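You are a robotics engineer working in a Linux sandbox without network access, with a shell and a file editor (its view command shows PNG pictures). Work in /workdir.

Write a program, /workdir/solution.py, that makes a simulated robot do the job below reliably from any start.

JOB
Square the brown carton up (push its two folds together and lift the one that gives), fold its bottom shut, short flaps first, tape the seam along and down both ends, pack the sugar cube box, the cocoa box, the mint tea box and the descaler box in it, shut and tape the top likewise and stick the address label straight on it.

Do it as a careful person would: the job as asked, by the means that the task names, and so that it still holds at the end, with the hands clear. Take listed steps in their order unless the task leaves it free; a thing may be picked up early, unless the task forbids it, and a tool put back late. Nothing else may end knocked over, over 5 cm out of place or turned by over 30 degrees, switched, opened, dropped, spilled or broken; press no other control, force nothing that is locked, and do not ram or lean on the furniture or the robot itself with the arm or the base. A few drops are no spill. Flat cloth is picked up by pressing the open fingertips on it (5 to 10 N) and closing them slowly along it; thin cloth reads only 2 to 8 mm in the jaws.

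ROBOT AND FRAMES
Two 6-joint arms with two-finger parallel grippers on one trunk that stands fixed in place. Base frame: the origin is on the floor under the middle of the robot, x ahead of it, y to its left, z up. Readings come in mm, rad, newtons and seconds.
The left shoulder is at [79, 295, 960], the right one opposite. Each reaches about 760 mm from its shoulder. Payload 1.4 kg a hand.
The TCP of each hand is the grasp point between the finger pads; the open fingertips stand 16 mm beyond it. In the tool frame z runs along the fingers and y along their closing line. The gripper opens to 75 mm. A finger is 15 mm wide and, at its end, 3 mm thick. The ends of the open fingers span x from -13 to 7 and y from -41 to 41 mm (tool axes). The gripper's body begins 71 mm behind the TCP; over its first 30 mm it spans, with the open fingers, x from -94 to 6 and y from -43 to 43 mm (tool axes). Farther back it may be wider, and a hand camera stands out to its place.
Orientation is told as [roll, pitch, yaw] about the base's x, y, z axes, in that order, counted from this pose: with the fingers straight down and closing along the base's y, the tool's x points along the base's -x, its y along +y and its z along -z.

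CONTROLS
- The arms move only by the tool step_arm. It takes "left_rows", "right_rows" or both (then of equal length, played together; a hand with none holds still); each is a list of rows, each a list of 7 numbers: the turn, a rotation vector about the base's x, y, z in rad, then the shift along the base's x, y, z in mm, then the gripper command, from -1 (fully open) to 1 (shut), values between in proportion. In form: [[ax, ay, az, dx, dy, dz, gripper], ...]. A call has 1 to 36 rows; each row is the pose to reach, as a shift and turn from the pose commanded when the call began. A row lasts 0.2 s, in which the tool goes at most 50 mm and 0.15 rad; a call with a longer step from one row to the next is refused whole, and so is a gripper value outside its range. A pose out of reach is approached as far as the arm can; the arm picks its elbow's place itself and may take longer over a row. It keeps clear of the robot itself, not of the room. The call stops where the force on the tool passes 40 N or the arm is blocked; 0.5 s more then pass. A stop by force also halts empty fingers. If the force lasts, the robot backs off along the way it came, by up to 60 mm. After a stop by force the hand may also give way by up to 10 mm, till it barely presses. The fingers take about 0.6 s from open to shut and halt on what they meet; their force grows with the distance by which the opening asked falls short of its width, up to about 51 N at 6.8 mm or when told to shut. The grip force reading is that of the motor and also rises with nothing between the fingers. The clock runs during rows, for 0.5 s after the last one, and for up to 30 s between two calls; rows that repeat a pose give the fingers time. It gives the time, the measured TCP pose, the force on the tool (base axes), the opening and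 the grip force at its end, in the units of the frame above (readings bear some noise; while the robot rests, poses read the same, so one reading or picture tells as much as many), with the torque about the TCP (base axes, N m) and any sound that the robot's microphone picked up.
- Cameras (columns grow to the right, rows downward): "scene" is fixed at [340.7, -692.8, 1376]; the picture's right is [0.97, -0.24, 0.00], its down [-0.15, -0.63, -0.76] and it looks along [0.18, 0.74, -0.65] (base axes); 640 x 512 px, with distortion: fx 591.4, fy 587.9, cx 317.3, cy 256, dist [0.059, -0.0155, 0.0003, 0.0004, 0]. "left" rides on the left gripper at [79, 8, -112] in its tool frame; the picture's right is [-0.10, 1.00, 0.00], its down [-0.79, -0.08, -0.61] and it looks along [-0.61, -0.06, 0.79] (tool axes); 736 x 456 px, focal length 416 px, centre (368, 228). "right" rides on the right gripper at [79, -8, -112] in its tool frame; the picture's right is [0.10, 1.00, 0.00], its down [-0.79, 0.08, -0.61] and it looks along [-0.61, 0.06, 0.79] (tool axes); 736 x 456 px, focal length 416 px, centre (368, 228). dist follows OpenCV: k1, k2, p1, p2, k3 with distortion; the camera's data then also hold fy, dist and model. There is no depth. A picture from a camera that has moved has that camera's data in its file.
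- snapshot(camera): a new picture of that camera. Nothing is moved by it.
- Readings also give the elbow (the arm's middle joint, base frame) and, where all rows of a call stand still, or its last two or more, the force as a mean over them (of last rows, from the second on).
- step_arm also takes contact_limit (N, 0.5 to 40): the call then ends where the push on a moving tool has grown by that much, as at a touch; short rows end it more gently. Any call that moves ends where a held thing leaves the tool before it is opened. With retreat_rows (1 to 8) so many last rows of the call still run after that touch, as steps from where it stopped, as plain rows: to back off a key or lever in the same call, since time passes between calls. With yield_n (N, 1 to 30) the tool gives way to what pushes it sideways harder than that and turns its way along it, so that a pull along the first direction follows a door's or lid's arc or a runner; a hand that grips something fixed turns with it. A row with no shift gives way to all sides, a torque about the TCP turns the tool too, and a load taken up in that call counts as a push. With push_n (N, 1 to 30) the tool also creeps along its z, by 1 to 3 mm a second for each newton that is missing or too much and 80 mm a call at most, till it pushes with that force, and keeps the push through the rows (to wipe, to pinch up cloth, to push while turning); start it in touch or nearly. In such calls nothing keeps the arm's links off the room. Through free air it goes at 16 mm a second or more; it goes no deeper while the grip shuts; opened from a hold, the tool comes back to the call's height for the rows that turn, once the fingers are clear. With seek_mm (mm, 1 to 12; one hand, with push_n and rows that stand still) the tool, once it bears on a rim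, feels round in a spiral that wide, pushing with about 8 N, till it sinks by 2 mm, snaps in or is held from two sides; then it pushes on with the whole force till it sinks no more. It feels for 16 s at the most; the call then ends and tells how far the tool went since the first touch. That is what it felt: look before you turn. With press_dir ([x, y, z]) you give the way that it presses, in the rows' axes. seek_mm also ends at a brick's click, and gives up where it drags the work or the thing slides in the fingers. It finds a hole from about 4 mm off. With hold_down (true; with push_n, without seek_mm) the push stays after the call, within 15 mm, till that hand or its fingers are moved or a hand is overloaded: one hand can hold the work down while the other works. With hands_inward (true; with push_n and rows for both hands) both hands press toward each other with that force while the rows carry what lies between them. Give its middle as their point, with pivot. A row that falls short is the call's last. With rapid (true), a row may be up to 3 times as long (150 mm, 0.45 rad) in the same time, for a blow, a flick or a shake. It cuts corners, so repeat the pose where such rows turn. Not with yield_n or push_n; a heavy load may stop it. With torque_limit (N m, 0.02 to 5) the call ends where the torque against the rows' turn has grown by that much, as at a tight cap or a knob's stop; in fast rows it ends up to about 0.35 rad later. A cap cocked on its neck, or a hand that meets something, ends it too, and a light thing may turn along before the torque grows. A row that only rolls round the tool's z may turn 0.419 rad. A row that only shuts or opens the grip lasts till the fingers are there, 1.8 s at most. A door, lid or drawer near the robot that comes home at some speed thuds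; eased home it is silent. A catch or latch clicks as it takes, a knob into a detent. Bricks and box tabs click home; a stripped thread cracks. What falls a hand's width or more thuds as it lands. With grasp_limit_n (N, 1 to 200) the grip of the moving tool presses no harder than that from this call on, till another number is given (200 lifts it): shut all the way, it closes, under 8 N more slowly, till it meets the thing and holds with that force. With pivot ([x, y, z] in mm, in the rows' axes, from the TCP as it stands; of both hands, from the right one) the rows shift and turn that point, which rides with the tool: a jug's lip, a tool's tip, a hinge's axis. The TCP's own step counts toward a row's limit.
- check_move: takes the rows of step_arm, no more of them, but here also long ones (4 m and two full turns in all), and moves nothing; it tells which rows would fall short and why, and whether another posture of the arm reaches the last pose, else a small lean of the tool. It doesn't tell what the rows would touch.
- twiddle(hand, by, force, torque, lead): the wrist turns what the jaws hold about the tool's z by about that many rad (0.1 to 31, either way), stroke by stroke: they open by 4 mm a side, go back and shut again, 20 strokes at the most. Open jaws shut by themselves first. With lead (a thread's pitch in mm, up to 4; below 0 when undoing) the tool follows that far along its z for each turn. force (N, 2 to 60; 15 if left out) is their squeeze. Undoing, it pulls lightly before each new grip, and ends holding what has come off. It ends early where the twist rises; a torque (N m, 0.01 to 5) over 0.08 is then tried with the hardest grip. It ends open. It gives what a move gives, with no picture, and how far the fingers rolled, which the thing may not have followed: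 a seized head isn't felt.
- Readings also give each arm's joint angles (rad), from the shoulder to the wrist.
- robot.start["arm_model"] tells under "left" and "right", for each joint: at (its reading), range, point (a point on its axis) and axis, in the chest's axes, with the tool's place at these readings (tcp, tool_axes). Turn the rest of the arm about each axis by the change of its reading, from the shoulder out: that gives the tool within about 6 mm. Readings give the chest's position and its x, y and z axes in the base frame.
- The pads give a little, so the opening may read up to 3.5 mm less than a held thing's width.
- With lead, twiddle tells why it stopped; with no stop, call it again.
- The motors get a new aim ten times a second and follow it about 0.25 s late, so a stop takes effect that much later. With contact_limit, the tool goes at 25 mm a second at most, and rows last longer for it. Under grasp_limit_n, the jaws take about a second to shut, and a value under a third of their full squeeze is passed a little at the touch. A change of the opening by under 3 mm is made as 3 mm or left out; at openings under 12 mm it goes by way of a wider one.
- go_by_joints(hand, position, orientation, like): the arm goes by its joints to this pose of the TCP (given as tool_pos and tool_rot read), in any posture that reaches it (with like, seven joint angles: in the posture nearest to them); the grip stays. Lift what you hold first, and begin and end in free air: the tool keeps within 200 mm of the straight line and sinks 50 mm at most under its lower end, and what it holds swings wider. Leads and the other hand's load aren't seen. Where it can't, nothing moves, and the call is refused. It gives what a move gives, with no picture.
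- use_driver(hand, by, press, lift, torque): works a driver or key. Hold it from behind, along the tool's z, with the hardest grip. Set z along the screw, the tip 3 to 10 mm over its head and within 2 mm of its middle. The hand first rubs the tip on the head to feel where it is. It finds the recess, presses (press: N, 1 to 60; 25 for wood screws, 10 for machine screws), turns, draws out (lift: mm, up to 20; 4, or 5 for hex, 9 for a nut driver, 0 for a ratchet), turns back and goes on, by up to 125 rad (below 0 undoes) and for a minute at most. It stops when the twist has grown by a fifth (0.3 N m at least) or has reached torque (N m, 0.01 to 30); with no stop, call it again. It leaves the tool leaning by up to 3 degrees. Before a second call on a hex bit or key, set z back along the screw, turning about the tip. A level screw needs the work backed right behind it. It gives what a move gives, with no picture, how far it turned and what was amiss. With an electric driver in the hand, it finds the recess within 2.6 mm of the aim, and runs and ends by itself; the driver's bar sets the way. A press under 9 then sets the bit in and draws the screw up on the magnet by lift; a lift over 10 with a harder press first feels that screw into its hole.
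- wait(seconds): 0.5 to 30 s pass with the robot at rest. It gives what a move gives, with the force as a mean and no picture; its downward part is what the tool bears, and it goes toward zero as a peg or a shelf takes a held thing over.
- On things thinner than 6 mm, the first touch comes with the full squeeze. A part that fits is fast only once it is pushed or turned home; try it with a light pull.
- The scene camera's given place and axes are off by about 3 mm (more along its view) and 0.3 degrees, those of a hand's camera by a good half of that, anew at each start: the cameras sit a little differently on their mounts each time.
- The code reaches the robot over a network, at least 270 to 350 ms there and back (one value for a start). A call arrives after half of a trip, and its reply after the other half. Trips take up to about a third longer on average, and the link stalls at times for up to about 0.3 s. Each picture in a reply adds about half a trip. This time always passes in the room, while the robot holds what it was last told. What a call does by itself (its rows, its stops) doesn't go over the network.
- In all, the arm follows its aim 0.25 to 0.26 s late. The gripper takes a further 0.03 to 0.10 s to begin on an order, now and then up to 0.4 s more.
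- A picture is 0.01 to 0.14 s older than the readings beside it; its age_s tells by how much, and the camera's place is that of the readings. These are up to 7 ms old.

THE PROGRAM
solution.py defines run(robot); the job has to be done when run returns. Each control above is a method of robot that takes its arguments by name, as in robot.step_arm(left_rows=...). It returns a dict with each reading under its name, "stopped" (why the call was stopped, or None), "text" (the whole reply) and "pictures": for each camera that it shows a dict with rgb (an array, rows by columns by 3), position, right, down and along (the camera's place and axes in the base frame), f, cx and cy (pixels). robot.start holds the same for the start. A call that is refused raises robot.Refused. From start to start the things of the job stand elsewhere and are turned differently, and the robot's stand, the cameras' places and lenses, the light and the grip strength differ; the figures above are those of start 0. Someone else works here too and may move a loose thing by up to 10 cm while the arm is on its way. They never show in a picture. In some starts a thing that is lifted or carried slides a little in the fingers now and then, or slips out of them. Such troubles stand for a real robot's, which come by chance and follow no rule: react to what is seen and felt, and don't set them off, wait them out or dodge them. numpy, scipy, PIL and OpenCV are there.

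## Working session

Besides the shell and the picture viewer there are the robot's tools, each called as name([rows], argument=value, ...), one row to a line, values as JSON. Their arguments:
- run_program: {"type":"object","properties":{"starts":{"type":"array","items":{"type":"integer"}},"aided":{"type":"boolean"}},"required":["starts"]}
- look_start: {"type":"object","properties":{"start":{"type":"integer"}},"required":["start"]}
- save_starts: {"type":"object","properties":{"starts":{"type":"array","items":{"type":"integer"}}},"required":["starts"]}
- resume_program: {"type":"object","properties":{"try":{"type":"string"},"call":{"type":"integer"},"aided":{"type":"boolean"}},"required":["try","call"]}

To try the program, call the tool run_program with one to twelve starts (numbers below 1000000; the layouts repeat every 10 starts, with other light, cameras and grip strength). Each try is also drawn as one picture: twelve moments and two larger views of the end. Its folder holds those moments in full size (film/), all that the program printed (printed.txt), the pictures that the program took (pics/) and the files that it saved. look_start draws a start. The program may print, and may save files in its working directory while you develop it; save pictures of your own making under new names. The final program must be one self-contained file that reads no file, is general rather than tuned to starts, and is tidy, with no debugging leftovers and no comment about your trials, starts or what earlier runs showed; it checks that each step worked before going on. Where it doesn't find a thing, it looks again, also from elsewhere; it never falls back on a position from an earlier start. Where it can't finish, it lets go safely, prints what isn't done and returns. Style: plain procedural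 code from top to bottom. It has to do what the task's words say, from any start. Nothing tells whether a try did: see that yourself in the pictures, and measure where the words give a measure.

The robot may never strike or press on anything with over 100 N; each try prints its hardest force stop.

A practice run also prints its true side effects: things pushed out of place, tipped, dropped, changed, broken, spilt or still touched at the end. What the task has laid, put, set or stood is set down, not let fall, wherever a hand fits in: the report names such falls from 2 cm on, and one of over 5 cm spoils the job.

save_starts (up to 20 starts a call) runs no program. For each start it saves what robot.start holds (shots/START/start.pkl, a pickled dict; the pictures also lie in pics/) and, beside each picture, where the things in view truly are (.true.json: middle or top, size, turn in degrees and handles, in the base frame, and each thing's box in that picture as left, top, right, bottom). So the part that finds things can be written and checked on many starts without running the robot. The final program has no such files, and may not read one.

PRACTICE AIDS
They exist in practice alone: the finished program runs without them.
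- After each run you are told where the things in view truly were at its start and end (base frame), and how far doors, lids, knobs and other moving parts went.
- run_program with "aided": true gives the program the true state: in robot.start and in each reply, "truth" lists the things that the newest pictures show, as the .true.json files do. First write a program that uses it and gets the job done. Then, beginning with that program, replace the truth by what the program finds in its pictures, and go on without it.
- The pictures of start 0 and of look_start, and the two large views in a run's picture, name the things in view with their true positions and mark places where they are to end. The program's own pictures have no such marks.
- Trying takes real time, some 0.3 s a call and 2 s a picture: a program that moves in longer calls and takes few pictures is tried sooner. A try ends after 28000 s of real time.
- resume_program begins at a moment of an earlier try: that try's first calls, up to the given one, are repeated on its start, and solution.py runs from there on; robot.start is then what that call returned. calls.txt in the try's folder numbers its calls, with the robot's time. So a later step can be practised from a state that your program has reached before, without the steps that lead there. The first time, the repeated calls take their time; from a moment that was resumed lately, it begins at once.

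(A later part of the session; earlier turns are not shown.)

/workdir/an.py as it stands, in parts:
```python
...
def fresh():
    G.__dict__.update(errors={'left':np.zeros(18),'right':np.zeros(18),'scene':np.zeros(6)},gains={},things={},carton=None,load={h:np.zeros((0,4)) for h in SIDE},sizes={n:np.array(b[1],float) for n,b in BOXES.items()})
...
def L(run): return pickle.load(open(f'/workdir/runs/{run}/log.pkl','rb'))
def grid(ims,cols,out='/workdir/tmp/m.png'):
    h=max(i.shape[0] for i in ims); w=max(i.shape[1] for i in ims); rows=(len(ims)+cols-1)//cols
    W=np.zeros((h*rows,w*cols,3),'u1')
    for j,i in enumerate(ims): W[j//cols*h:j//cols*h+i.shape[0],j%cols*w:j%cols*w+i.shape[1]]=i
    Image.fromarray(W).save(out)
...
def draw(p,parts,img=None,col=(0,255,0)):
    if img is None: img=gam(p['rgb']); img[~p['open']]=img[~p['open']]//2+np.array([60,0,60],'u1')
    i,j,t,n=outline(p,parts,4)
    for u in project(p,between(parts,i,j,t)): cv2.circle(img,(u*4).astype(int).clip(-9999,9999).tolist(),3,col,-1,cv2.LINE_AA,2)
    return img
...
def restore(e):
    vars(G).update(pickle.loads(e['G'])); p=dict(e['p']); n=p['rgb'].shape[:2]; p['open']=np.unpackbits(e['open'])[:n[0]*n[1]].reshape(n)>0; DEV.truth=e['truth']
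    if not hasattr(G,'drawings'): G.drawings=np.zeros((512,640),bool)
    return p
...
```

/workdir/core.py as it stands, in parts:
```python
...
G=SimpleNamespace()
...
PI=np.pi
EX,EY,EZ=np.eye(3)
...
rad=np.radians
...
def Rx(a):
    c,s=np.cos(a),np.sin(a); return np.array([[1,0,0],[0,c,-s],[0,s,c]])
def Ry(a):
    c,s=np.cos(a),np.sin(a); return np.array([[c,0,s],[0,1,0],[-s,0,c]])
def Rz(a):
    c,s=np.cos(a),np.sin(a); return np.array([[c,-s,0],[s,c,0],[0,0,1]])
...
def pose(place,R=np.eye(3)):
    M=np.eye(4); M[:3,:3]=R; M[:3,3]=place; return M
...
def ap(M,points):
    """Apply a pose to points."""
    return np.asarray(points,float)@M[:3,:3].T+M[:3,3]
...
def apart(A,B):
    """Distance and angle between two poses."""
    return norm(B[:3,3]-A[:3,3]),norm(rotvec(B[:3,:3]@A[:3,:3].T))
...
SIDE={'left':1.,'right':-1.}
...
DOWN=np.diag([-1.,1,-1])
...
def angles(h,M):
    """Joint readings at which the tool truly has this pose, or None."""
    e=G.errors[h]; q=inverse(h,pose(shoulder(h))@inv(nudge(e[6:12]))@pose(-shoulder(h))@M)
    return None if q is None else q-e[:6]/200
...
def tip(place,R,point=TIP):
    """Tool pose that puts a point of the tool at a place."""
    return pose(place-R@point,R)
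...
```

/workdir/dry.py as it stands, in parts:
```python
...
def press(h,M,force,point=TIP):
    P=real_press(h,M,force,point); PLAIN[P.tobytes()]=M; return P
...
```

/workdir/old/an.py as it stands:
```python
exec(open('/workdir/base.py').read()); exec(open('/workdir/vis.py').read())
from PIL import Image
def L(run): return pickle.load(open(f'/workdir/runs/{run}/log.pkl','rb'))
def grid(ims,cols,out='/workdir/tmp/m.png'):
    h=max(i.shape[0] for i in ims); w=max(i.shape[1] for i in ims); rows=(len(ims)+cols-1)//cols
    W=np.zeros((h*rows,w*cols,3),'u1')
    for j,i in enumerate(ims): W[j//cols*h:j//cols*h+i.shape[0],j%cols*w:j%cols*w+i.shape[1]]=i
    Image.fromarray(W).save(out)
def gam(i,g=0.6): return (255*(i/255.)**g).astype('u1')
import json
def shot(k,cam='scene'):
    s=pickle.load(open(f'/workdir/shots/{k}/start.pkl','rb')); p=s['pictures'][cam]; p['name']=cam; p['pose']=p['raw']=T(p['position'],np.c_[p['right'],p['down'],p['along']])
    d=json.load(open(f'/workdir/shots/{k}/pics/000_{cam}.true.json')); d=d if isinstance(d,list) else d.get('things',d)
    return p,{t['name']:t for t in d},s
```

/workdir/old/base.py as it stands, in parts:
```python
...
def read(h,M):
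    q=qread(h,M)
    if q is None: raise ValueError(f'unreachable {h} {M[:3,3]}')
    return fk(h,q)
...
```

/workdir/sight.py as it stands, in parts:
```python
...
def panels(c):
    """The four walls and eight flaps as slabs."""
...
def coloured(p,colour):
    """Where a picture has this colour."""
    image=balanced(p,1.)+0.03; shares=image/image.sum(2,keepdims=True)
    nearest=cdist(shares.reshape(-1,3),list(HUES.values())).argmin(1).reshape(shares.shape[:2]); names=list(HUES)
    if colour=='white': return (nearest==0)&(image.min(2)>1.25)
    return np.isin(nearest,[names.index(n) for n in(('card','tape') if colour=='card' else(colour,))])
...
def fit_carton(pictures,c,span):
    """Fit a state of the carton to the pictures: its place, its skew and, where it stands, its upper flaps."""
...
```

```bash
cd /workdir && grep -e 'in slot' -e 'seam' -e 'label left' -e 'label on' -e 'leant' -e stowed -e clamp -e straddle runs/096_start23/dbg.txt | cut -c1-260; cat an.py
```

```text
  clamp 212.34179776327824
== 9 tape the seam 46s 07:35:41
  straddle [-1.9 49.2 42.8]
  seam [np.float64(1.0), np.float64(1.0), np.float64(1.0), np.float64(1.0), np.float64(1.0), np.float64(1.0), np.float64(1.0), np.float64(1.0), np.float64(1.0), np.float64(1.0), np.float64(1.0), np.float64(1.0), np.float64(1.0)]
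  clamp 210.40969806167482
  stowed 0.7582116638482148
  in slot 0.5629694133014042
  stowed 1.9646004024923513
  in slot 0.42111138675266685
  stowed 1.6089011666131228
  in slot 0.479426523297491
  stowed 1.755371364775101
  in slot 0.5626837281687705
== 21 tape the seam 111s 07:47:19
  straddle [ 2.  51.  41.5]
  seam [np.float64(1.0), np.float64(1.0), np.float64(1.0), np.float64(1.0), np.float64(1.0), np.float64(1.0), np.float64(1.0), np.float64(1.0), np.float64(1.0), np.float64(1.0), np.float64(1.0), np.float64(1.0), np.float64(1.0)]
  label left 0.0
== 24 stick the label on 127s 07:50:10
  label on 0.953241232731137
for f in ('core','sight','dev'): exec(compile(open(f'/workdir/{f}.py').read(),f,'exec'))
import json
DEV.truth={}
from PIL import Image
def log(*a):
    if VERB: print(*a)
VERB=True
def fresh():
    G.__dict__.update(errors={'left':np.zeros(18),'right':np.zeros(18),'scene':np.zeros(6)},gains={},things={},carton=None,load={h:np.zeros((0,4)) for h in SIDE},sizes={n:np.array(b[1],float) for n,b in BOXES.items()})
def shot(k,cam='scene'):
    s=pickle.load(open(f'/workdir/shots/{k}/start.pkl','rb')); fresh(); G.last=s
    G.robot=SimpleNamespace(snapshot=lambda camera: s); p=snap(cam)
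    d=json.load(open(f'/workdir/shots/{k}/pics/000_{cam}.true.json')); d=d if isinstance(d,list) else d.get('things',d)
    return p,{t['name']:t for t in d},s
def L(run): return pickle.load(open(f'/workdir/runs/{run}/log.pkl','rb'))
def grid(ims,cols,out='/workdir/tmp/m.png'):
    h=max(i.shape[0] for i in ims); w=max(i.shape[1] for i in ims); rows=(len(ims)+cols-1)//cols
    W=np.zeros((h*rows,w*cols,3),'u1')
    for j,i in enumerate(ims): W[j//cols*h:j//cols*h+i.shape[0],j%cols*w:j%cols*w+i.shape[1]]=i
    Image.fromarray(W).save(out)
def gam(i,g=0.6): return (255*(i/255.)**g).astype('u1')
def draw(p,parts,img=None,col=(0,255,0)):
    if img is None: img=gam(p['rgb']); img[~p['open']]=img[~p['open']]//2+np.array([60,0,60],'u1')
    i,j,t,n=outline(p,parts,4)
    for u in project(p,between(parts,i,j,t)): cv2.circle(img,(u*4).astype(int).clip(-9999,9999).tolist(),3,col,-1,cv2.LINE_AA,2)
    return img
def small(i,f): return cv2.resize(i,None,fx=f,fy=f,interpolation=cv2.INTER_AREA)
def restore(e):
    vars(G).update(pickle.loads(e['G'])); p=dict(e['p']); n=p['rgb'].shape[:2]; p['open']=np.unpackbits(e['open'])[:n[0]*n[1]].reshape(n)>0; DEV.truth=e['truth']
    if not hasattr(G,'drawings'): G.drawings=np.zeros((512,640),bool)
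    return p
def plot(curves,size=(440,260)):
    img=np.full((size[1],size[0],3),255,'u1'); X=np.degrees(np.arange(-1.6,2.3,0.03))
    def at(x,y): return np.c_[(np.asarray(x)+95)/230*size[0],size[1]-(np.asarray(y)+100)/340*size[1]].astype('i4')
    for a in(-90,-45,0,45,90): cv2.polylines(img,[at([a,a],[-100,240])],0,(200,200,200))
    for y in(0,100): cv2.polylines(img,[at([-95,135],[y,y])],0,(200,200,200))
    for j,col in enumerate([(255,0,0),(0,160,0),(0,0,255),(0,0,0)]): cv2.polylines(img,[at(X,curves[j])],0,col)
    return img
```

```bash
cd /workdir && awk '/^== 9/,/^== 10/' runs/096_start27/dbg.txt | tr -s ' ' | cut -c1-250 | grep -v '^ carton' | head -90
```

```text
== 9 tape the seam 51s 07:36:32
#215 t=595 R [ 426. -453.4 956.8] e=[-0.1 1. -4.7] F=[-0.1 -0.9 -1.4] w=75.0; 
 locate tape gun ['right'] [ 0.9 -0.2 0. ] seen 0.92 agree 0.91 fill 0.98 doubt 0.2
 SEE tape gun [ 660. -425. 779.] 36 err [3.7 2.9 0. ] 0.2
#217 t=601 R [ 487.4 -511.8 842.1] e=[ 0.1 -1.3 0.1] F=[-0.5 0.7 0.7] w=49.9; 
#218 t=602 R [ 484. -509.8 781.8] e=[-3.5 0.7 -2.1] F=[-3.2 2.1 2.4] w=49.9; 
#219 t=603 R [ 485.8 -510.1 780.6] e=[-1.6 0.7 -3.4] F=[-4.3 3.5 -0.2] w=49.9; 
#220 t=605 R [ 487. -510.6 782.5] e=[-0.3 0.1 -1.5] F=[-1.6 1.6 -0.6] w=49.9; 
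#221 t=606 R [ 487.1 -510.6 781. ] e=[-0.2 0.1 -3. ] F=[ 3.6 -2.4 -1.1] w=49.9; 
#222 t=607 R [ 487.9 -511.3 773.1] e=[ 0.7 -0.7 1.1] F=[-0.9 1.6 0.8] w=49.9; 
#223 t=609 R [ 488.2 -510.9 772.8] e=[ 1. -0.2 0.7] F=[-0.6 0.7 1.3] w=22.0; 
#224 t=611 R [ 488.5 -509.5 808. ] e=[ 1.3 1.4 -4.1] F=[-1.5 0.3 -6.2] w=22.0; 
 route right 2 47 lack 0 
#225 t=622 R [ 617.3 -232.5 1149.6] e=[-18.4 -32.9 66.6] F=[ 0.3 -0.3 -1.5] w=22.0; 
#226 t=624 R [ 636.4 -198.7 1085.8] e=[0.7 0.8 2.9] F=[-0.2 -0.3 -1.5] w=22.0; 
#227 t=629 L [ 461.3 -57.4 1021.3] e=[ 4.5 -3. 9.3] F=[-2.2 2.3 -1.6] w=68.5; 
 SEE carton [486. -80. 877.] 139 sk 90 [42 97 43 91 0 0 0 0] err [-10.7 4. 0.7] 0.2 true sk 88 [ 43 100 43 100 1 0 0 0] tilt 0
#229 t=632 L [457.4 -55.6 993.1] e=[ 0.3 -0.9 -1.3] F=[ 7.5 -6. 3. ] w=68.5; 
#230 t=633 L [456.8 -53.3 994. ] e=[-0.3 1.3 -0.2] F=[ 5.8 -5. 2.2] w=68.5; 
#231 t=634 L [456.9 -54.1 986.1] e=[ 2.3 -1.8 9.9] F=[ 1.8 -0.3 1.4] w=65.4; 
#232 t=636 L [455.9 -53. 971.6] e=[ 8.6 -8. 22.3] F=[ 2.6 -1.3 5.7] w=60.8; 
#233 t=638 L [455.6 -52.4 957.6] e=[ 17. -15.6 34.5] F=[-3.6 3.9 3.8] w=51.8; 
#234 t=639 L [455.3 -52.3 948.2] e=[ 23. -21.6 43.4] F=[ 3.7 -2.5 9.7] w=43.4; 
#235 t=641 L [454.6 -51.3 937.5] e=[ 28.8 -26.9 48.5] F=[ 3.6 -2.1 10.1] w=38.1; 
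#236 t=642 L [454.2 -49.6 936.5] e=[ 34.9 -31.5 58.9] F=[ 4.2 -3.7 14.9] w=34.4; 
 straddle [ 2.2 50.7 42.1]
#238 t=644 R [ 622. -184.9 1071.4] e=[ 2.9 0.4 -1.6] F=[ 6.3 -1.3 -3.6] w=22.0; 
#239 t=645 R [ 618.2 -185.2 1074.2] e=[-0.8 0. 1.2] F=[ 5.2 -1. -3.8] w=22.0; 
#240 t=650 R [ 609.4 -177.6 1071.6] e=[ 22.5 -24.5 21.2] F=[ 6.1 -3.3 -2.9] w=21.7; ['heard: rip']
 touch [-114.4 4.9]
#241 t=653 R [ 610.2 -178. 1101.6] e=[ 22.8 -24.9 13.7] F=[ 4.1 -3.4 -7.8] w=22.0; ['heard: rip, rip']
 corner [-113.2 35.3] 6
#242 t=654 R [ 607.7 -177.4 1109.3] e=[ 16.8 -20.6 12.2] F=[ 8.4 -2.1 -3.9] w=22.0; 
 corner [-114.6 42.3] 6
#243 t=656 R [ 605.4 -176.2 1117.4] e=[ 13.3 -18.4 13.2] F=[ 1.8 -1.9 -7.1] w=22.0; 
 corner [-110.2 50.7] 6
#244 t=657 R [ 592. -158.2 1121.1] e=[ 5. -3.7 22.1] F=[ 5. 0.4 -2.5] w=22.0; ['heard: rip']
 corner [-77.1 56.9] 6
#245 t=663 R [ 528. -110.8 1119.7] e=[ 8. -0.5 68.8] F=[4.6 0. 3.8] w=21.7; ['heard: rip, rip, rip']
#246 t=666 L [443. -44.7 976.4] e=[-2.7 0.2 -2.9] F=[ 1.9 -1.1 -1.7] w=34.1; 
 route left 2 13 lack 0 
#247 t=672 L [560.3 55.3 989.7] e=[-1.2 -0.3 8.2] F=[-13.4 0.3 -3.2] w=0.0; 
#248 t=680 R [ 397.4 4.3 1096.6] e=[ 80. -62.7 79.3] F=[ 2.8 -0.6 5.8] w=21.7; ['heard: rip, rip']
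#249 t=686 R [ 320.9 66. 1062. ] e=[ 3.2 -0.5 43. ] F=[-0.3 -3.2 -3.2] w=21.7; ['heard: rip, rip, rip']
#250 t=689 L [537.4 -50.6 951.3] e=[-4.3 1.1 8.7] F=[-0.2 0.4 2. ] w=0.0; 
#251 t=691 L [539.4 -51.4 942. ] e=[-2.3 0.3 -0.7] F=[-6.6 2.7 1.1] w=0.0; ['the left forearm leant on something, up to 6 N', 'heard: rip']
#252 t=692 L [542.3 -51.3 943.7] e=[0.6 0.4 1. ] F=[-4.3 1.6 1.7] w=0.0; ['the left forearm leant on something, up to 5 N']
#253 t=695 L [542.4 -49.6 929.2] e=[ 20.4 -20.8 83. ] F=[-1. 0.3 14.3] w=0.0; ['the left forearm leant on something, up to 5 N']
 corner [81.8 54.5] 6
#254 t=697 R [ 323.8 63.7 1059.8] e=[ 4.1 -4.5 29.4] F=[ 0.2 0.7 -0.4] w=21.7; 
 corner [81.4 55.2] 10
#255 t=698 R [ 320.2 66.6 1058.9] e=[ 3.1 -3.9 27.4] F=[ 0.1 -3. -1.2] w=21.7; 
 corner [85.9 54.5] 6
#256 t=699 R [ 321.2 67. 1059.4] e=[ 4.5 -3.8 28.6] F=[-1.1 -4.1 -0.2] w=21.7; ['heard: rip']
 corner [85.9 54.3] 10
#257 t=700 R [ 317.2 71. 1060.2] e=[ 3.3 -2.5 29.4] F=[-0.6 -4.1 -1. ] w=21.7; 
 corner [92. 54.6] 6
#258 t=702 R [ 315.9 72.2 1060.2] e=[ 3.6 -2.7 28.9] F=[-0.9 -3.6 -0.8] w=21.7; 
 corner [93.7 54.6] 10
#259 t=703 R [ 310.6 77.9 1059.9] e=[ 2.4 -0.7 27.9] F=[-0.4 -2.7 -1.8] w=21.7; 
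 corner [101.3 54.3] 6
#260 t=704 R [ 305.9 83.1 1053.5] e=[ 0.3 2.2 21.3] F=[-1.1 -3.9 -4. ] w=22.0; 
 corner [113.1 42.7] 6
#261 t=706 R [ 304. 82.5 1041.2] e=[-12.5 10.2 5.9] F=[-1.6 0.2 -1.4] w=22.0; 
 corner [110.3 34.8] 6
#262 t=707 R [ 305.8 82. 1037.7] e=[-15.4 13.8 9.3] F=[-2.8 2.3 -1.9] w=21.7; 
 corner [108.8 30.7] 6
#263 t=711 R [ 306.2 82.5 1009.4] e=[-12.6 13.6 7.1] F=[-2.4 -0.1 -1.3] w=21.7; ['heard: rip']
 down 104.1887914425431 8.234032566389985 [' rip rip, rip rip', ' rip, rip, rip rip, rip rip, rip, rip rip', ' rip rip']
#264 t=714 R [ 322.4 67.9 1032.7] e=[-14.5 12.3 3.4] F=[-3.3 3.2 -8.3] w=21.7; 
#265 t=716 R [ 335.9 56.8 1047.2] e=[-15.5 13.6 3. ] F=[-2.2 4.3 -8.3] w=22.0; 
#266 t=718 R [ 348.6 45.6 1059.8] e=[-16.4 14.1 2.8] F=[-2.4 3.5 -6.4] w=22.0; ['heard: snap']
#267 t=720 R [ 339.5 53.7 1063.9] e=[-1. -1.6 6.2] F=[-0.8 -2.5 -3.2] w=22.0; 
#268 t=723 L [540.8 -51.1 951. ] e=[ -1. 0.7 -12.8] F=[-1.4 0.1 -1.8] w=0.0; 
#269 t=729 L [231.6 521.1 995.5] e=[-0.1 1.1 -6.4] F=[2.2 2.3 1.7] w=0.0; 
#270 t=731 R [ 346.7 46.7 1159.2] e=[-2.4 -1. 3.4] F=[-0.9 0.8 -8.5] w=22.0; 
 route right 4 121 lack 1 
#271 t=744 R [ 412.4 -235.8 1024.2] e=[-67. 277. 207.8] F=[-4.7 1.4 -7.8] w=22.0; 
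#272 t=749 R [ 488.3 -511.7 823.7] e=[ 1.2 -1.1 6.7] F=[-4.5 2.8 -4. ] w=21.7; 
#273 t=751 R [ 487.3 -512. 800.2] e=[ 0.3 -1.5 8.2] F=[-1.3 0.7 -1.7] w=21.7; 
#274 t=752 R [ 484.5 -508.6 789. ] e=[-2.9 2.2 -2.9] F=[-4.3 2. -4. ] w=21.7; 
#275 t=753 R [ 490.6 -513. 794.7] e=[ 3.4 -2.4 2.7] F=[-3.4 1.9 -4.8] w=21.7; 
#276 t=754 R [ 489. -511. 790.6] e=[ 1.8 -0.4 -1.5] F=[-0.9 -1.1 -3.7] w=21.7; 
#277 t=756 R [ 493.5 -511. 782. ] e=[ 6.7 -0.3 6.9] F=[ 0.1 -1.6 -0.5] w=21.7; 
#278 t=757 R [ 492.9 -511.3 776.6] e=[ 6.1 -0.8 4.6] F=[-0.9 -0.3 3.1] w=22.0; 
#279 t=759 R [ 493.3 -513. 778.2] e=[ 6.6 -2.4 6.1] F=[-0.4 0. -0.5] w=49.9; ["right hand out of reach, approached as far as the arm can: row 1 (row 1: the arm can't take that pose from this posture; short by 0.0 mm and 0.052 rad)"]
TROUBLE a move was cut short (out of reach) [('tape', 1072), ('lay', 734), ('grip', 207)]
#280 t=760 R [ 493.3 -513. 778.2] e=[0. 0. 0.] F=[-0.3 -0.4 0.2] w=49.9; 
#281 t=761 R [ 493.3 -513. 778.2] e=[0. 0. 0.] F=[0.5 0.2 0. ] w=49.9; 
#282 t=763 R [ 490.8 -512.7 818.9] e=[-1.1 0.2 -4.2] F=[ 2.7 -1.1 -3.2] w=49.9; 
```

```bash
cd /workdir && cat > t.py <<'E'
exec(open('an.py').read()); exec(open('steps.py').read())
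P=L('096_start27')
es=[e for e in P if e['stage']==11 and e['p']['name']=='scene']
print([e['n'] for e in es])
e=es[3]; p=restore(e)
print(G.outcomes)
ims=[]
for c in (G.outcomes[0],G.carton):
    fit=fit_carton([dict(p)],c,130)
    ims.append(draw(p,panels(fit.carton)))
    print(fit.cover)
w=coloured(p,'card')
ims.append((np.dstack([w]*3)*255).astype('u1'))
grid([i[60:400,100:560] for i in ims],3)
E
python3 t.py
```

```text
[473, 482, 485, 499, 500, 501, 524, 525, 548, 549]
[namespace(frame=array([[  0.6,   0. ,  -0.8, 470.9],
       [ -0.8,  -0. ,  -0.6, -36. ],
       [ -0. ,   1. ,   0. , 803.7],
       [  0. ,   0. ,   0. ,   1. ]]), skew=np.float64(1.5190205128754177), flaps=array([1.6, 1.6, 1.6, 1.6, 0. , 0. , 0. , 0. ]))]
  carton ['scene'] [-3.   2.7] [ 0.8  0.3 -1.1  0.   0.2 -0.3] seen 1.00 agree 0.93 doubt 0.3 cover 57446
57446.45384229986
  carton ['scene'] [-59.3   9. ] [10.7 -1.3] seen 1.00 agree 0.60 doubt 0.4 cover 60519
60518.93240645894
```

View /workdir/tmp/m.png

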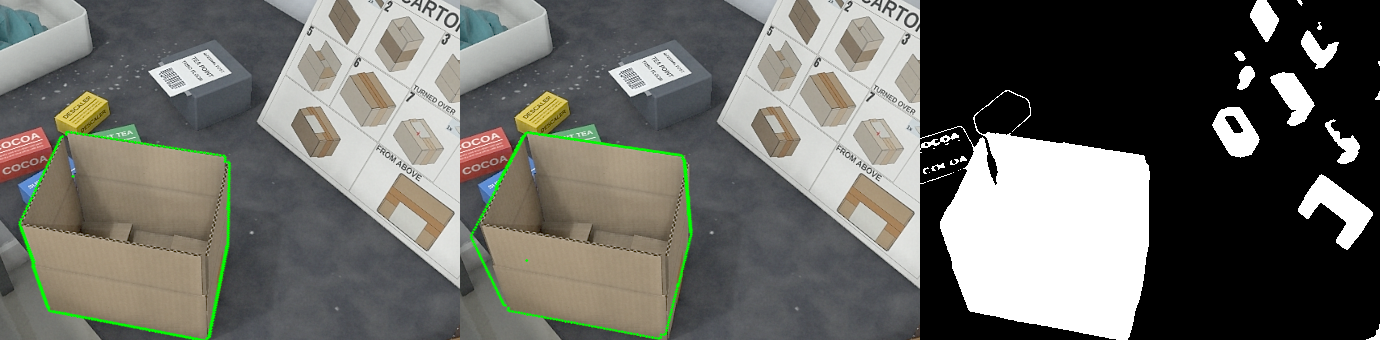

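```bash
cd /workdir && awk '/^== 2/,/^== END/' runs/096_start25/dbg.txt | tr -s ' ' | cut -c1-250 | grep -v '^ carton' | head -48; echo; awk '/^== 2/,/^== 3/' runs/096_start27/dbg.txt | tr -s ' ' | cut -c1-250 | grep -v -e '^ carton' -e 'best of' | head -22
```

```text
== 2 open the carton 18s 07:29:58
 best of rated 1.00 @38 square_place.<locals>.ratings
 best of rated 1.00 @38 open_folds.<locals>.leans.<locals>.ratings
 best of rated 0.11 @4 open_folds.<locals>.leans.<locals>.ratings
 best of rated 1.00 @1 open_folds.<locals>.leans.<locals>.ratings
 best of rated 1.00 @1 open_folds.<locals>.leans.<locals>.ratings
 best of rated -1.19 @4 open_folds.<locals>.leans.<locals>.ratings
 best of rated 1.00 @5 open_folds.<locals>.leans.<locals>.ratings
 best of rated 0.32 @4 open_folds.<locals>.leans.<locals>.ratings
 best of rated 1.00 @1 open_folds.<locals>.leans.<locals>.ratings
 best of rated 1.00 @1 open_folds.<locals>.leans.<locals>.ratings
 best of rated -1.05 @4 open_folds.<locals>.leans.<locals>.ratings
 best of rated 1.00 @5 open_folds.<locals>.leans.<locals>.ratings
 best of rated 0.48 @4 open_folds.<locals>.leans.<locals>.ratings
 best of rated 1.00 @1 open_folds.<locals>.leans.<locals>.ratings
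 best of rated 1.00 @1 open_folds.<locals>.leans.<locals>.ratings
 best of rated -1.24 @4 open_folds.<locals>.leans.<locals>.ratings
 best of rated 1.00 @5 open_folds.<locals>.leans.<locals>.ratings
 best of rated -0.18 @4 open_folds.<locals>.leans.<locals>.ratings
 best of rated 0.48 @4 open_folds.<locals>.<lambda>
 best of rated 1.00 @5 open_folds.<locals>.leans.<locals>.ratings
 best of rated 0.48 @4 open_folds.<locals>.leans.<locals>.ratings
 best of rated 1.00 @1 open_folds.<locals>.leans.<locals>.ratings
#63 t=126 L [498.1 2.1 855. ] e=[ 0.8 -2.6 0.9] F=[-4.9 3.6 -1.3] w=0.0; 
 route right 1 3 lack 0 
#64 t=131 R [ 600.7 -377. 854.3] e=[-0.3 -1.2 2.5] F=[-3.6 -0.3 -0.3] w=0.0; 
 SEE carton [ 533. -191. 756.] 106 sk 2 [0 0 0 0 0 0 0 0] err [ 3.6 -0.3 -0.2] -0.0 true sk 2 [0 0 0 0 0 0 0 0] tilt 0
#66 t=134 L [497.5 3.1 781.1] e=[ 0.2 -1.6 3. ] F=[1. 0.3 1.9] w=0.0; R [ 601.8 -376.4 779. ] e=[ 0.8 -0.6 3.2] F=[ 7.3 -2.7 0.8] w=0.0; 
#67 t=135 L [495.1 5.6 774.5] e=[-2.4 1.1 -3.7] F=[-5.9 3.3 -0.1] w=0.0; R [ 599.6 -375.8 774.7] e=[-1.5 -0. -1.2] F=[-2.8 0. 0.5] w=0.0; 
#68 t=136 L [498.2 3.9 778.1] e=[ 0.8 -0.7 -0.1] F=[ 0. -0.9 0.1] w=0.0; R [ 600.9 -376.2 775.3] e=[-0.2 -0.4 -0.6] F=[-7.5 1.8 0.7] w=0.0; 
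#69 t=139 L [494.9 7.3 755.8] e=[ 3. -1.7 2.7] F=[-7.4 4.3 2.5] w=0.0; R [ 599.4 -374.2 764.6] e=[ 9. -0.2 10.6] F=[ 2.9 -0.3 5.5] w=0.0; 
#70 t=141 R [ 602.9 -371.5 769. ] e=[ 2.7 1.4 -1.4] F=[-2. 0. -0.4] w=0.0; 
#71 t=142 R [ 598.6 -372.9 766.8] e=[-1.6 0.1 -3.6] F=[ 7.8 -3. -1.1] w=0.0; 
#72 t=143 R [ 597.7 -371.8 767.1] e=[-2.6 1.2 -3.4] F=[ 4.7 -1.4 -1.9] w=0.0; 
#73 t=144 R [ 600.3 -374.2 772.2] e=[ 0.1 -1.3 1.7] F=[-8.5 3.9 -0.8] w=0.0; 
#74 t=147 L [499.6 -6.2 759.6] e=[-5.6 22.3 -7.8] F=[-3.3 5.6 1.6] w=0.0; R [ 591.6 -357.6 770.7] e=[ 8.9 -25.6 2.1] F=[ 6.8 -6.2 -1.8] w=0.0; 
 folds [-103.9 -1. -4.5] [244.3 -4.4 8.9] 348.4718583649119
#75 t=150 L [495.3 2.6 756.6] e=[-27.8 121.7 -73.3] F=[-1.2 1.1 1. ] w=0.0; R [ 597.2 -364. 769.3] e=[ 68.4 -125.9 -9.5] F=[ 0.5 -0.5 0. ] w=0.0; ['stops so far: 1', 'stopped in row 10 (left hand): the arm was blocked (hand on something outside); the
TROUBLE a move was cut short (stopped in row 10 (left hand): the arm was blocked (hand on something outside); the commanded pose is now the measured one) [('open_folds', 780), ('move', 194)]
#76 t=152 L [496.5 1.6 757.8] e=[ 1.2 -1.1 1.2] F=[ 7.9 -3.6 -0.7] w=0.0; ['stops so far: 1']
#77 t=153 R [ 594.2 -362.5 769.7] e=[-3.2 1.6 0.3] F=[-1. -0.2 -0.9] w=0.0; ['stops so far: 1']
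#78 t=154 L [493.8 2.1 756.2] e=[-1.9 0. -0.1] F=[-6.1 3.3 -0.1] w=0.0; R [ 595. -362.5 766.7] e=[ 1.1 -0.1 -2.8] F=[ 7.4 -2.6 0.2] w=0.0; ['stops so far: 1']
#79 t=156 L [487. 12. 793.4] e=[-3.6 -0.6 -6.3] F=[ 3.4 -2.4 -1.9] w=0.0; ['stops so far: 1']
#80 t=158 R [ 576.4 -375.5 803.6] e=[-2.4 1.1 -5.9] F=[ 2.4 -0.3 -1. ] w=0.0; ['stops so far: 1']
#81 t=163 L [247.1 525.6 995.5] e=[-0. -1.9 -1. ] F=[2.3 2.1 1.7] w=0.0; ['stops so far: 1']
 route right 1 3 lack 0 
#82 t=167 R [ 241. -526.7 1000.7] e=[-0.1 0.1 -1.5] F=[ 1.9 -1.8 2. ] w=0.0; ['stops so far: 1']
 SEE carton [ 530. -183. 755.] 106 sk 2 [0 0 0 0 0 0 0 0] err [ 3.9 -0.4 1.9] 0.1 true sk 2 [0 0 0 0 0 0 0 0] tilt 4

== 2 open the carton 17s 07:29:59
#63 t=130 L [566.7 81.7 857.3] e=[-1.1 -2. 5. ] F=[-6.2 1.6 -0.1] w=0.0; 
#64 t=134 R [ 524.5 -308.4 858.5] e=[ 7.9 -1.1 3.9] F=[ 2.1 -1. 0.5] w=0.0; 
 SEE carton [ 514. -108. 755.] 82 sk 2 [0 0 0 0 0 0 0 0] err [-2.8 -1.1 -0.8] 0.1 true sk 2 [0 0 0 0 0 0 0 0] tilt 0
#66 t=137 L [568.1 82.3 781.5] e=[ 0.3 -1.5 5.1] F=[ 6.3 -2.5 0.9] w=0.0; R [ 516.6 -305.4 780.4] e=[-0.5 2. 1.7] F=[-0.3 0.4 2. ] w=0.0; 
#67 t=138 L [567.6 82.9 775. ] e=[-0.3 -0.8 -1.4] F=[-4.7 0.1 1.8] w=0.0; R [ 517.4 -305.9 777.7] e=[ 0.4 1.6 -0.9] F=[-5.3 1.1 0.4] w=0.0; 
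#68 t=139 L [566.9 84.4 773.3] e=[-1.1 0.6 -3.2] F=[-2.4 0.3 1.8] w=0.0; R [ 516.6 -307. 777.8] e=[-0.4 0.5 -0.9] F=[-4.6 0.8 1.2] w=0.0; 
#69 t=141 L [568.4 83. 778.2] e=[ 0.5 -0.8 1.8] F=[-2.5 -0.6 0. ] w=0.0; 
#70 t=143 L [560.3 85.2 762.3] e=[ 3.2 -2.2 10.1] F=[1.1 0.5 2.8] w=0.0; R [ 513.6 -307.3 763.7] e=[ 0.4 -0.4 6.5] F=[ 0.9 -0.8 4.9] w=0.0; 
#71 t=144 R [ 516. -306.1 767.6] e=[-1.6 -1.7 -1.9] F=[ 3.8 -0.7 -1.1] w=0.0; 
#72 t=146 R [ 517.8 -306.1 768.4] e=[ 0.3 -1.7 -1.2] F=[-2. -1.4 -1.4] w=0.0; 
#73 t=147 R [ 516.9 -304.1 769.3] e=[-0.6 0.4 -0.2] F=[ 8.2 -2.7 -1.8] w=0.0; 
#74 t=148 R [ 518.6 -304.9 769.9] e=[ 1.2 -0.4 0.4] F=[-1.3 0.6 -1.9] w=0.0; 
#75 t=150 L [556.8 71.5 762.2] e=[ 8.9 23.4 2.8] F=[-6.7 7.3 4. ] w=0.0; R [ 523.4 -290.2 774.3] e=[ 3.1 -20.5 -0.1] F=[ 2. -5. -0.8] w=0.0; 
 folds [-101.1 -9.9 -0.4] [246.5 4. 10. ] 348.0345391858986
#76 t=153 L [554.3 63.9 763.9] e=[ 44.5 107. -24.9] F=[-4.7 20.4 3. ] w=0.0; R [ 523.8 -284. 774.8] e=[ 5.4 -96.4 -23.2] F=[ -6.8 -18.6 0.6] w=0.0; 
 folds [-92.9 -11.3 1.3] [240.1 3.5 10.5] 333.5173564081597
#77 t=155 L [554.3 63.9 763.9] e=[ 44.5 107. -24.9] F=[-3.7 21.3 2.7] w=0.0; R [ 521.1 -282.9 787.1] e=[ 3.7 -95. -26.9] F=[ -1.9 -17.7 -2.2] w=0.0; 
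 folds [-92.9 -11.3 1.3] [239.4 0.4 22.7] 333.2257830107997
#78 t=157 L [554.3 63.9 763.9] e=[ 44.5 107. -24.9] F=[-4.5 20.4 2.9] w=0.0; R [ 522.4 -277.9 812. ] e=[ 5.7 -91.6 -19.5] F=[ -1.2 -17.3 -0.1] w=0.0; 
 folds [-92.9 -11.3 1.3] [234.2 1. 47.7] 330.6816981455354
#79 t=159 L [556.2 67. 765. ] e=[ 9.1 56.8 -19.8] F=[ 2.3 7.4 -2.8] w=0.0; R [ 524.5 -275.3 833.8] e=[ 2.5 -44.6 0.4] F=[-5.8 -6.7 0.1] w=0.0; 
```

```bash
cd /workdir && awk '/^== 3/,/^== END/' runs/096_start24/dbg.txt | tr -s ' ' | cut -c1-330 | grep -v '^ carton' | head -14; cat dry.py; cat dryall.sh
```

```text
== 3 square the carton 21s 07:30:44
 best of rated 1.00 @7 overbend.<locals>.<lambda>
 route left 1 20 lack 0 
#90 t=193 L [ 284.7 -119.3 815.7] e=[1.2 1.3 0.1] F=[-0.5 0.1 1. ] w=0.0; 
#91 t=197 R [ 441.9 -360.7 887. ] e=[ 4.1 -1.6 1.2] F=[-8.3 1.1 -0.8] w=0.0; 
 SEE carton [ 459. -162. 792.] 90 sk 31 [0 0 0 0 0 0 0 0] err [ 0.1 0.5 -0.8] 0.5 true sk 31 [0 0 0 0 0 0 0 0] tilt 0
#93 t=200 L [ 314. -121.4 775.6] e=[ 0.5 -0.6 1. ] F=[-1.1 3.9 1.7] w=0.0; R [ 436.7 -360.1 826.9] e=[-1.2 -0.9 1.2] F=[1.3 0.2 2. ] w=0.0; 
#94 t=202 L [ 336.2 -119.9 764.7] e=[-0.3 1. 1. ] F=[-1.6 4.3 3. ] w=0.0; 
#95 t=204 L [ 334.6 -120.5 761.6] e=[ 21.5 -28.6 48. ] F=[-0.3 -3.1 4.9] w=0.0; ["left hand out of reach, approached as far as the arm can: row 3 (row 3: the arm would meet the robot's body; short by 9.0 mm and 0.035 rad)"]
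TROUBLE a move was cut short (out of reach) [('overbend', 799), ('move', 194)]
#96 t=205 L [ 335.4 -120.3 763.4] e=[0.9 0.3 1.9] F=[-0.4 2.3 -0.3] w=0.0; 
#97 t=206 L [ 335.5 -120.4 763.8] e=[ 0.1 -0.2 0.4] F=[ 0.5 -5. -1.5] w=0.0; R [ 434.8 -361.3 825.4] e=[-1.5 -1.7 -1. ] F=[ 2.7 -0.6 -1.3] w=0.0; 
#98 t=208 L [ 304. -107.6 789.2] e=[ 0.3 2.5 -4.5] F=[ 1.8 -3.7 -2.5] w=0.0; 
#99 t=210 R [ 430.8 -364. 871.2] e=[-1.1 0. 0.3] F=[ 4.6 -0.6 -2.3] w=0.0; 
import os,sys,json,glob
os.makedirs('/workdir/tmp/dry',exist_ok=True)
for f in ('core','sight','steps','main','dev'): exec(compile(open(f'/workdir/{f}.py').read(),f'/workdir/{f}.py','exec'))
os.chdir('/workdir/tmp/dry')
V='-v' in sys.argv; NOTES=[]
def log(*a):
    s=' '.join(map(str,a))
    if V: print(s)
    if 'best of' in s and float(s.split()[3])<0.6 and 'leans' not in s or 'lack' in s and 'gap' in s and float(s.split()[-3])<12: NOTES.append(s.strip().replace('best of rated ','').split('.<')[0])
def layout(k):
    T={}
    for s in range(k,50,10):
        for f in glob.glob(f'/workdir/shots/{s}/pics/*.true.json'):
            d=json.load(open(f)); d=d if isinstance(d,list) else d.get('things',d)
            for t in d: T[t['name']]=t
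    return T
def leaflet(k,name='leaflet'):
    path=f'/workdir/tmp/dry/{name}{k}.npy'
    for j in range(k,50,10):
        if os.path.exists(path): break
        s=pickle.load(open(f'/workdir/shots/{j}/start.pkl','rb')); G.last=s; G.robot=SimpleNamespace(snapshot=lambda camera: s); p=real_snap('scene')
        balance(p,G.carton); M=locate(name,[p],pose([*USUAL[name][0],TABLE]),*USUAL[name][1:])
        if M is not None: np.save(path,M)
    if not os.path.exists(path): print('MISSING',k,name); return {2:pose([614,269,825],Rz(0))}[k]
    return np.load(path)
real_snap,real_play,real_require=snap,play,require
real_press=press; PLAIN={}
def press(h,M,force,point=TIP):
    P=real_press(h,M,force,point); PLAIN[P.tobytes()]=M; return P
real_move=move
def move(stride,turn=None,hold=0,openings={},**goals):
    goals={h:way if isinstance(way,list) else [way] for h,way in goals.items()}
    line=sys._getframe(1).f_lineno
    for h,way in goals.items(): worst('room',room(h,*way),h+f' pressed line {line} #{np.argmin([room(h,M) for M in way])}')
    return real_move(stride,turn,hold,openings,**{h:[P if G.held[h] and h=='right' else PLAIN.get(P.tobytes(),P) for P in way] for h,way in goals.items()})
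class Mock:
    Refused=KeyError; start=None
    def step_arm(s,**k): return dict(G.last,text='snap',stopped=None)
    def wait(s,seconds): return G.last
def here(h): return G.aim[h]
def joints(h): return G.q[h]
def width(h): return G.opening[h]
def snap(name): return dict(open=np.zeros((2,2),bool))
def settle(*a,**k): pass
def spot(*a): pass
def share(*a): return 1.
def listen(): return 'snap'
def inspect(name,h,point,distance): overlook(h,ap(G.things[name],point),distance)
def find(*a): pass
def confirm_carton(): pass
def see_carton(*states,**k): G.carton=states[0]
def compare(*a): pass
def require(c,m):
    if not c and 'reach' in m: raise Trouble(m)
W={}
def worst(key,value,tag):
    if value<W.get(key,(1e9,))[0]: W[key]=(value,tag)
def play(paths,openings={},**options):
    names=list(G.things); groups=[cloud(solids(n),12) for n in names]; points=np.concatenate(groups); first=np.cumsum([0]+[len(g) for g in groups[:-1]])
    for i in range(0,len(next(iter(paths.values()))),2):
        q=dict(G.q)
        for h in paths:
            worst('room',room(h,paths[h][i]),h); q[h]=angles(h,paths[h][i])
            if q[h] is None: raise Trouble('out of reach '+h)
        for h in paths:
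            M=paths[h][i]; w=G.opening[h]; balls=np.r_[links(h,q[h]),carried(h,M)]
            gaps=np.minimum.reduceat(np.minimum((cdist(points,balls[:,:3])-balls[:,3]).min(1),hand_gaps(M,w,points)),first)
            for n,g in zip(names,gaps):
                if n not in SPARE and g<W.get('thing',(1e9,))[0]:
                    P=groups[names.index(n)]; j=hand_gaps(M,w,P).argmin(); worst('thing',g,f'{h} {n} tcp{M[:3,3].round()} at{P[j].round()} tool{ap(inv(M),P[j]).round()}')
            worst('table',hand_height(M,w),h)
        ML=posed('left',q['left']); MR=posed('right',q['right']); V=np.concatenate(hand_parts(G.opening['right'])); V=ap(MR,np.r_[V,(V+np.roll(V,1,0))/2,(V+np.roll(V,2,0))/2,(V+np.roll(V,4,0))/2][:len(V)*4])
        o=np.r_[links('right',q['right']),carried('right',MR)]; a=links('left',q['left'])
        worst('arms',min((cdist(a[:,:3],o[:,:3])-a[:,3:]-o[:,3]).min(),hand_gaps(ML,G.opening['left'],V).min(),(hand_gaps(ML,G.opening['left'],o[:,:3])-o[:,3]).min(),(hand_gaps(MR,G.opening['right'],a[:,:3])-a[:,3]).min()),f'L{ap(inv(middle()),ML[:3,3]).round()} R{ap(inv(middle()),MR[:3,3]).round()}')
    real_play(paths,openings,**options); return 'snap'
for k in [int(a) for a in sys.argv[1:] if a.isdigit()]:
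    T=layout(k); s=pickle.load(open(f'/workdir/shots/{k}/start.pkl','rb')); G.last=s; G.errors={'left':np.zeros(18),'right':np.zeros(18),'scene':np.zeros(6)}
    G.sent,G.q,G.aim,G.lag,G.trim,G.park,G.things,G.held,G.load,G.weight=({} for _ in range(10)); G.opening={h:75. for h in SIDE}; G.adrift=set(); G.heard=''; G.gun_home=None; G.outcomes=[]
    G.sizes={name:np.array(size,float) for name,(_,size) in BOXES.items()}; G.gains={}
    for h in SIDE: G.park[h]=np.array([-0.9,0,1.7,1.2,PI/2,0]); G.q[h]=np.delete(s[h+'_joint angles'],2); release(h)
    G.carton=flat(true_carton(T,flat(np.eye(4))).frame); F=G.carton.frame; G.carton=flat(pose([*F[:2,3],TABLE],Rz(azimuth(F[:3,0])))); G.things['leaflet']=leaflet(k); G.robot=Mock()
    for h in SIDE: G.q[h]=G.park[h]; G.aim[h]=posed(h,G.q[h]); G.sent[h]=G.aim[h]; G.lag[h]=np.zeros(6); G.trim[h]=np.zeros(6)
    for n in ('tape gun','label',*BOXES): G.things[n]=true_thing(T,n) if true_thing(T,n) is not None else leaflet(k,n); G.robot=Mock()
    G.things['beyond the boxes']=pose([0,max(G.things[name][1,3] for name in BOXES)+120,TABLE])
    G.homes=dict(G.things); G.table_front=np.concatenate([panels(G.carton),*map(solids,BOXES)])[...,0].min(); print('== layout',k,'front',G.table_front.round())
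    first=2
    if os.environ.get('FROM'): load(Mock(),os.environ['FROM']); G.robot=Mock(); first=int(os.environ['FROM'].split('_')[-1])+1
    for name,step,*args in JOB[first:]:
        W.clear(); NOTES.clear(); t0=time.time(); SPARE=[a for a in args if isinstance(a,str)]+['tape gun']*('tape' in step.__name__[:4] or 'gun' in name)+['label']*('label' in name); err=''
        try: step(*args)
        except Trouble as e: err=str(e)+str([fr.lineno for fr in traceback.extract_tb(e.__traceback__) if 'steps' in fr.filename])
        bad=[f'{key} {v:.2f} {tag}' for key,(v,tag) in W.items() if v<{'room':0.04,'thing':4,'table':3,'arms':6}[key]]; M=middle()
        if bad or NOTES or err or '-a' in sys.argv or time.time()-t0>12: print(f'  {name}: ->',M[:2,3].round(),round(np.degrees(azimuth(M[:3,1]))),'%.0fs'%(time.time()-t0),bad or '',NOTES or '',err,flush=True)
        if err or name==os.environ.get('UPTO'): break
(python3 dry.py 0 1 2 3 4 -a > tmp/d1.txt 2>&1 &  python3 dry.py 5 6 7 8 9 -a > tmp/d2.txt 2>&1; wait); cat tmp/d1.txt tmp/d2.txt | tr -s ' ' | sed 's/\. /,/g' | sed "s/\['arms -6.82 L\[-2,75,14.\] R\[ -2,-75,14.\]'\]//" | grep -v -e "-> \[[^]]*\] [0-9]* [0-9]*s *$" -e "${1:-nothing}" | cut -c1-190
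```

```bash
cd /workdir && cat > t.py <<'E'
exec(open('an.py').read()); exec(open('steps.py').read())
fresh()
edge={h:np.array([-3,-3.3*SIDE[h],16]) for h in SIDE}
def finger(h,frame,u,z,tilt,lean,inward=0.,down=0.):
    M=tip(ap(frame,[u,0,z]),frame[:3,:3]@Rz(PI/2)@Rx(-SIDE[h]*tilt)@Ry(-lean)@DOWN,edge[h])
    return press(h,M,frame[:3,0]*inward*SIDE[h]-EZ*down,edge[h])
LAY=[(504,-58,-106),(527,2,-111),(455,44,-90),(481,-40,-99),(405,-56,-90),(508,-119,-74),(404,-16,-71),(528,-33,-98),(417,-5,-76),(457,-44,-97),(495,-35,-90)]
for k,(x,y,a) in enumerate(LAY):
    C=pose([x,y,750],Rz(rad(a))); out=[]
    for h,u,tilt,lean in (('left',-105,.3,0),('left',-105,.3,0.3),('left',-105,.5,0),('left',-105,.5,0.3),('right',255,.25,0),('right',255,.25,0.3)):
        A,B=finger(h,C,u,2,tilt,lean),finger(h,C,u,2,tilt,lean,20,3*(h=='left'))
        if angles(h,A) is None: out.append('   --    '); continue
        d,t=apart(A,B); out.append('%3.0f %2.0f %.2f|'%(d,np.degrees(t),abs(angles(h,B)-angles(h,A)).max()))
    print(k,*out)
E
python3 t.py; grep -h "blocked" runs/*/dbg.txt | grep '^#' | tr -s ' ' | cut -c1-200 | tail -12
```

```text
0    --     122 21 0.33|    --     112 20 0.29|  94 20 0.35|  95 22 0.35|
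1    --     128 22 0.33|    --     120 21 0.29| 104 23 0.32| 114 25 0.31|
2  95 19 0.31|  97 21 0.32|  84 17 0.28|  85 19 0.28|  99 20 0.35|  99 22 0.35|
3 110 19 0.31| 112 21 0.32|  98 17 0.28| 100 19 0.28|  95 20 0.35|  95 22 0.35|
4 103 22 0.27| 113 24 0.28|  86 18 0.24|  93 20 0.25|  93 21 0.35|  95 23 0.35|
5 126 26 0.34| 145 29 0.35| 110 22 0.29| 129 25 0.30|    --     134 27 0.32|
6 122 26 0.33| 143 29 0.35| 102 22 0.27| 120 25 0.29| 112 23 0.34| 116 25 0.34|
7    --     120 22 0.32|    --     109 19 0.28| 105 20 0.35| 105 22 0.35|
8 110 24 0.28| 126 27 0.29|  90 20 0.23| 103 22 0.23| 108 22 0.35| 110 24 0.34|
9 105 20 0.31| 108 22 0.31|  92 17 0.27|  95 19 0.28|  92 20 0.35|  92 22 0.35|
10 109 20 0.29| 114 22 0.30|  95 18 0.26|  99 20 0.27| 107 21 0.35| 107 22 0.35|
#69 t=119.2 L [446.2 159. 765.1] e=[ 30. 146.7 -81. ] r=[36.9 -3.7 13.1] F=[ 0.7 2. -2.4] w=0.0/38.5; R [ 445.1 -217.4 762. ] e=[ 29. -151.8 -68.1] r=[-37.7 -6.8 -6.5] F=[ 0.7 -4.1 3.4] w=0.0/38.4; ['
#141 t=244.3 L [487.7 257. 765.2] e=[ 66.2 113.1 -16.7] r=[ 24. -16.8 -5.9] F=[ 0.5 -0.6 -0.3] w=0.0/41.1; R [349.7 -91. 772.8] e=[ -93.6 -146.8 -107.2] r=[-35. 24.1 -5.4] F=[-0.3 -1. 1.1] w=0.0/38.9;
#71 t=135.5 L [365.7 -48.3 778.3] e=[ 64. -79.4 83.8] r=[-19.9 -14.9 0.8] F=[-1.2 -0. 15.3] w=0.0/41.8; ['stops so far: 1', 'stopped in row 12 (left hand): the arm was blocked; the commanded pose is n
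#130 t=209.2 L [449.7 159.1 764.5] e=[ -6.3 145.3 -31.8] r=[31.1 2.5 2.7] F=[-0.2 -0.5 -0.1] w=0.0/41.8; R [ 447.6 -215. 772. ] e=[ -10.9 -154. -9.2] r=[-31.6 3.8 -0.9] F=[-0.4 -1. 1.1] w=0.0/38.5; ['
#178 t=416.3 L [388.8 -33.6 980.9] e=[ 26.6 -41.7 99.1] r=[-16.4 -14.3 -2.4] F=[-1.7 0.8 2.6] w=2.7/53.6; R [ 549.8 -183.2 881.2] e=[ 0.7 -0.1 1.8] r=[ 0.1 -0.1 0.1] F=[ 0.1 0.5 -0.1] w=0.0/42.3; ['st
#181 t=429.0 L [409.8 -37.7 982.6] e=[ 35.4 -45.6 100.7] r=[-17.2 -13.9 -1.1] F=[-0.7 -0.4 0.4] w=2.7/53.9; R [ 607.5 -174.9 879.5] e=[-1.3 -0.6 0.1] r=[-0.1 0.1 -0. ] F=[-0.3 0.6 -1. ] w=0.0/41.3; ['
#75 t=150 L [495.3 2.6 756.6] e=[-27.8 121.7 -73.3] F=[-1.2 1.1 1. ] w=0.0; R [ 597.2 -364. 769.3] e=[ 68.4 -125.9 -9.5] F=[ 0.5 -0.5 0. ] w=0.0; ['stops so far: 1', 'stopped in row 10 (left hand): th
#98 t=202 L [486.9 5.1 755.4] e=[-26.1 116.3 -70.9] F=[-0.7 0.8 -0.7] w=0.0; R [ 581. -360.5 768.4] e=[ 65.6 -123. -14.2] F=[1.6 0.4 0.7] w=0.0; ['stops so far: 2', 'stopped in row 10 (left hand): the
```

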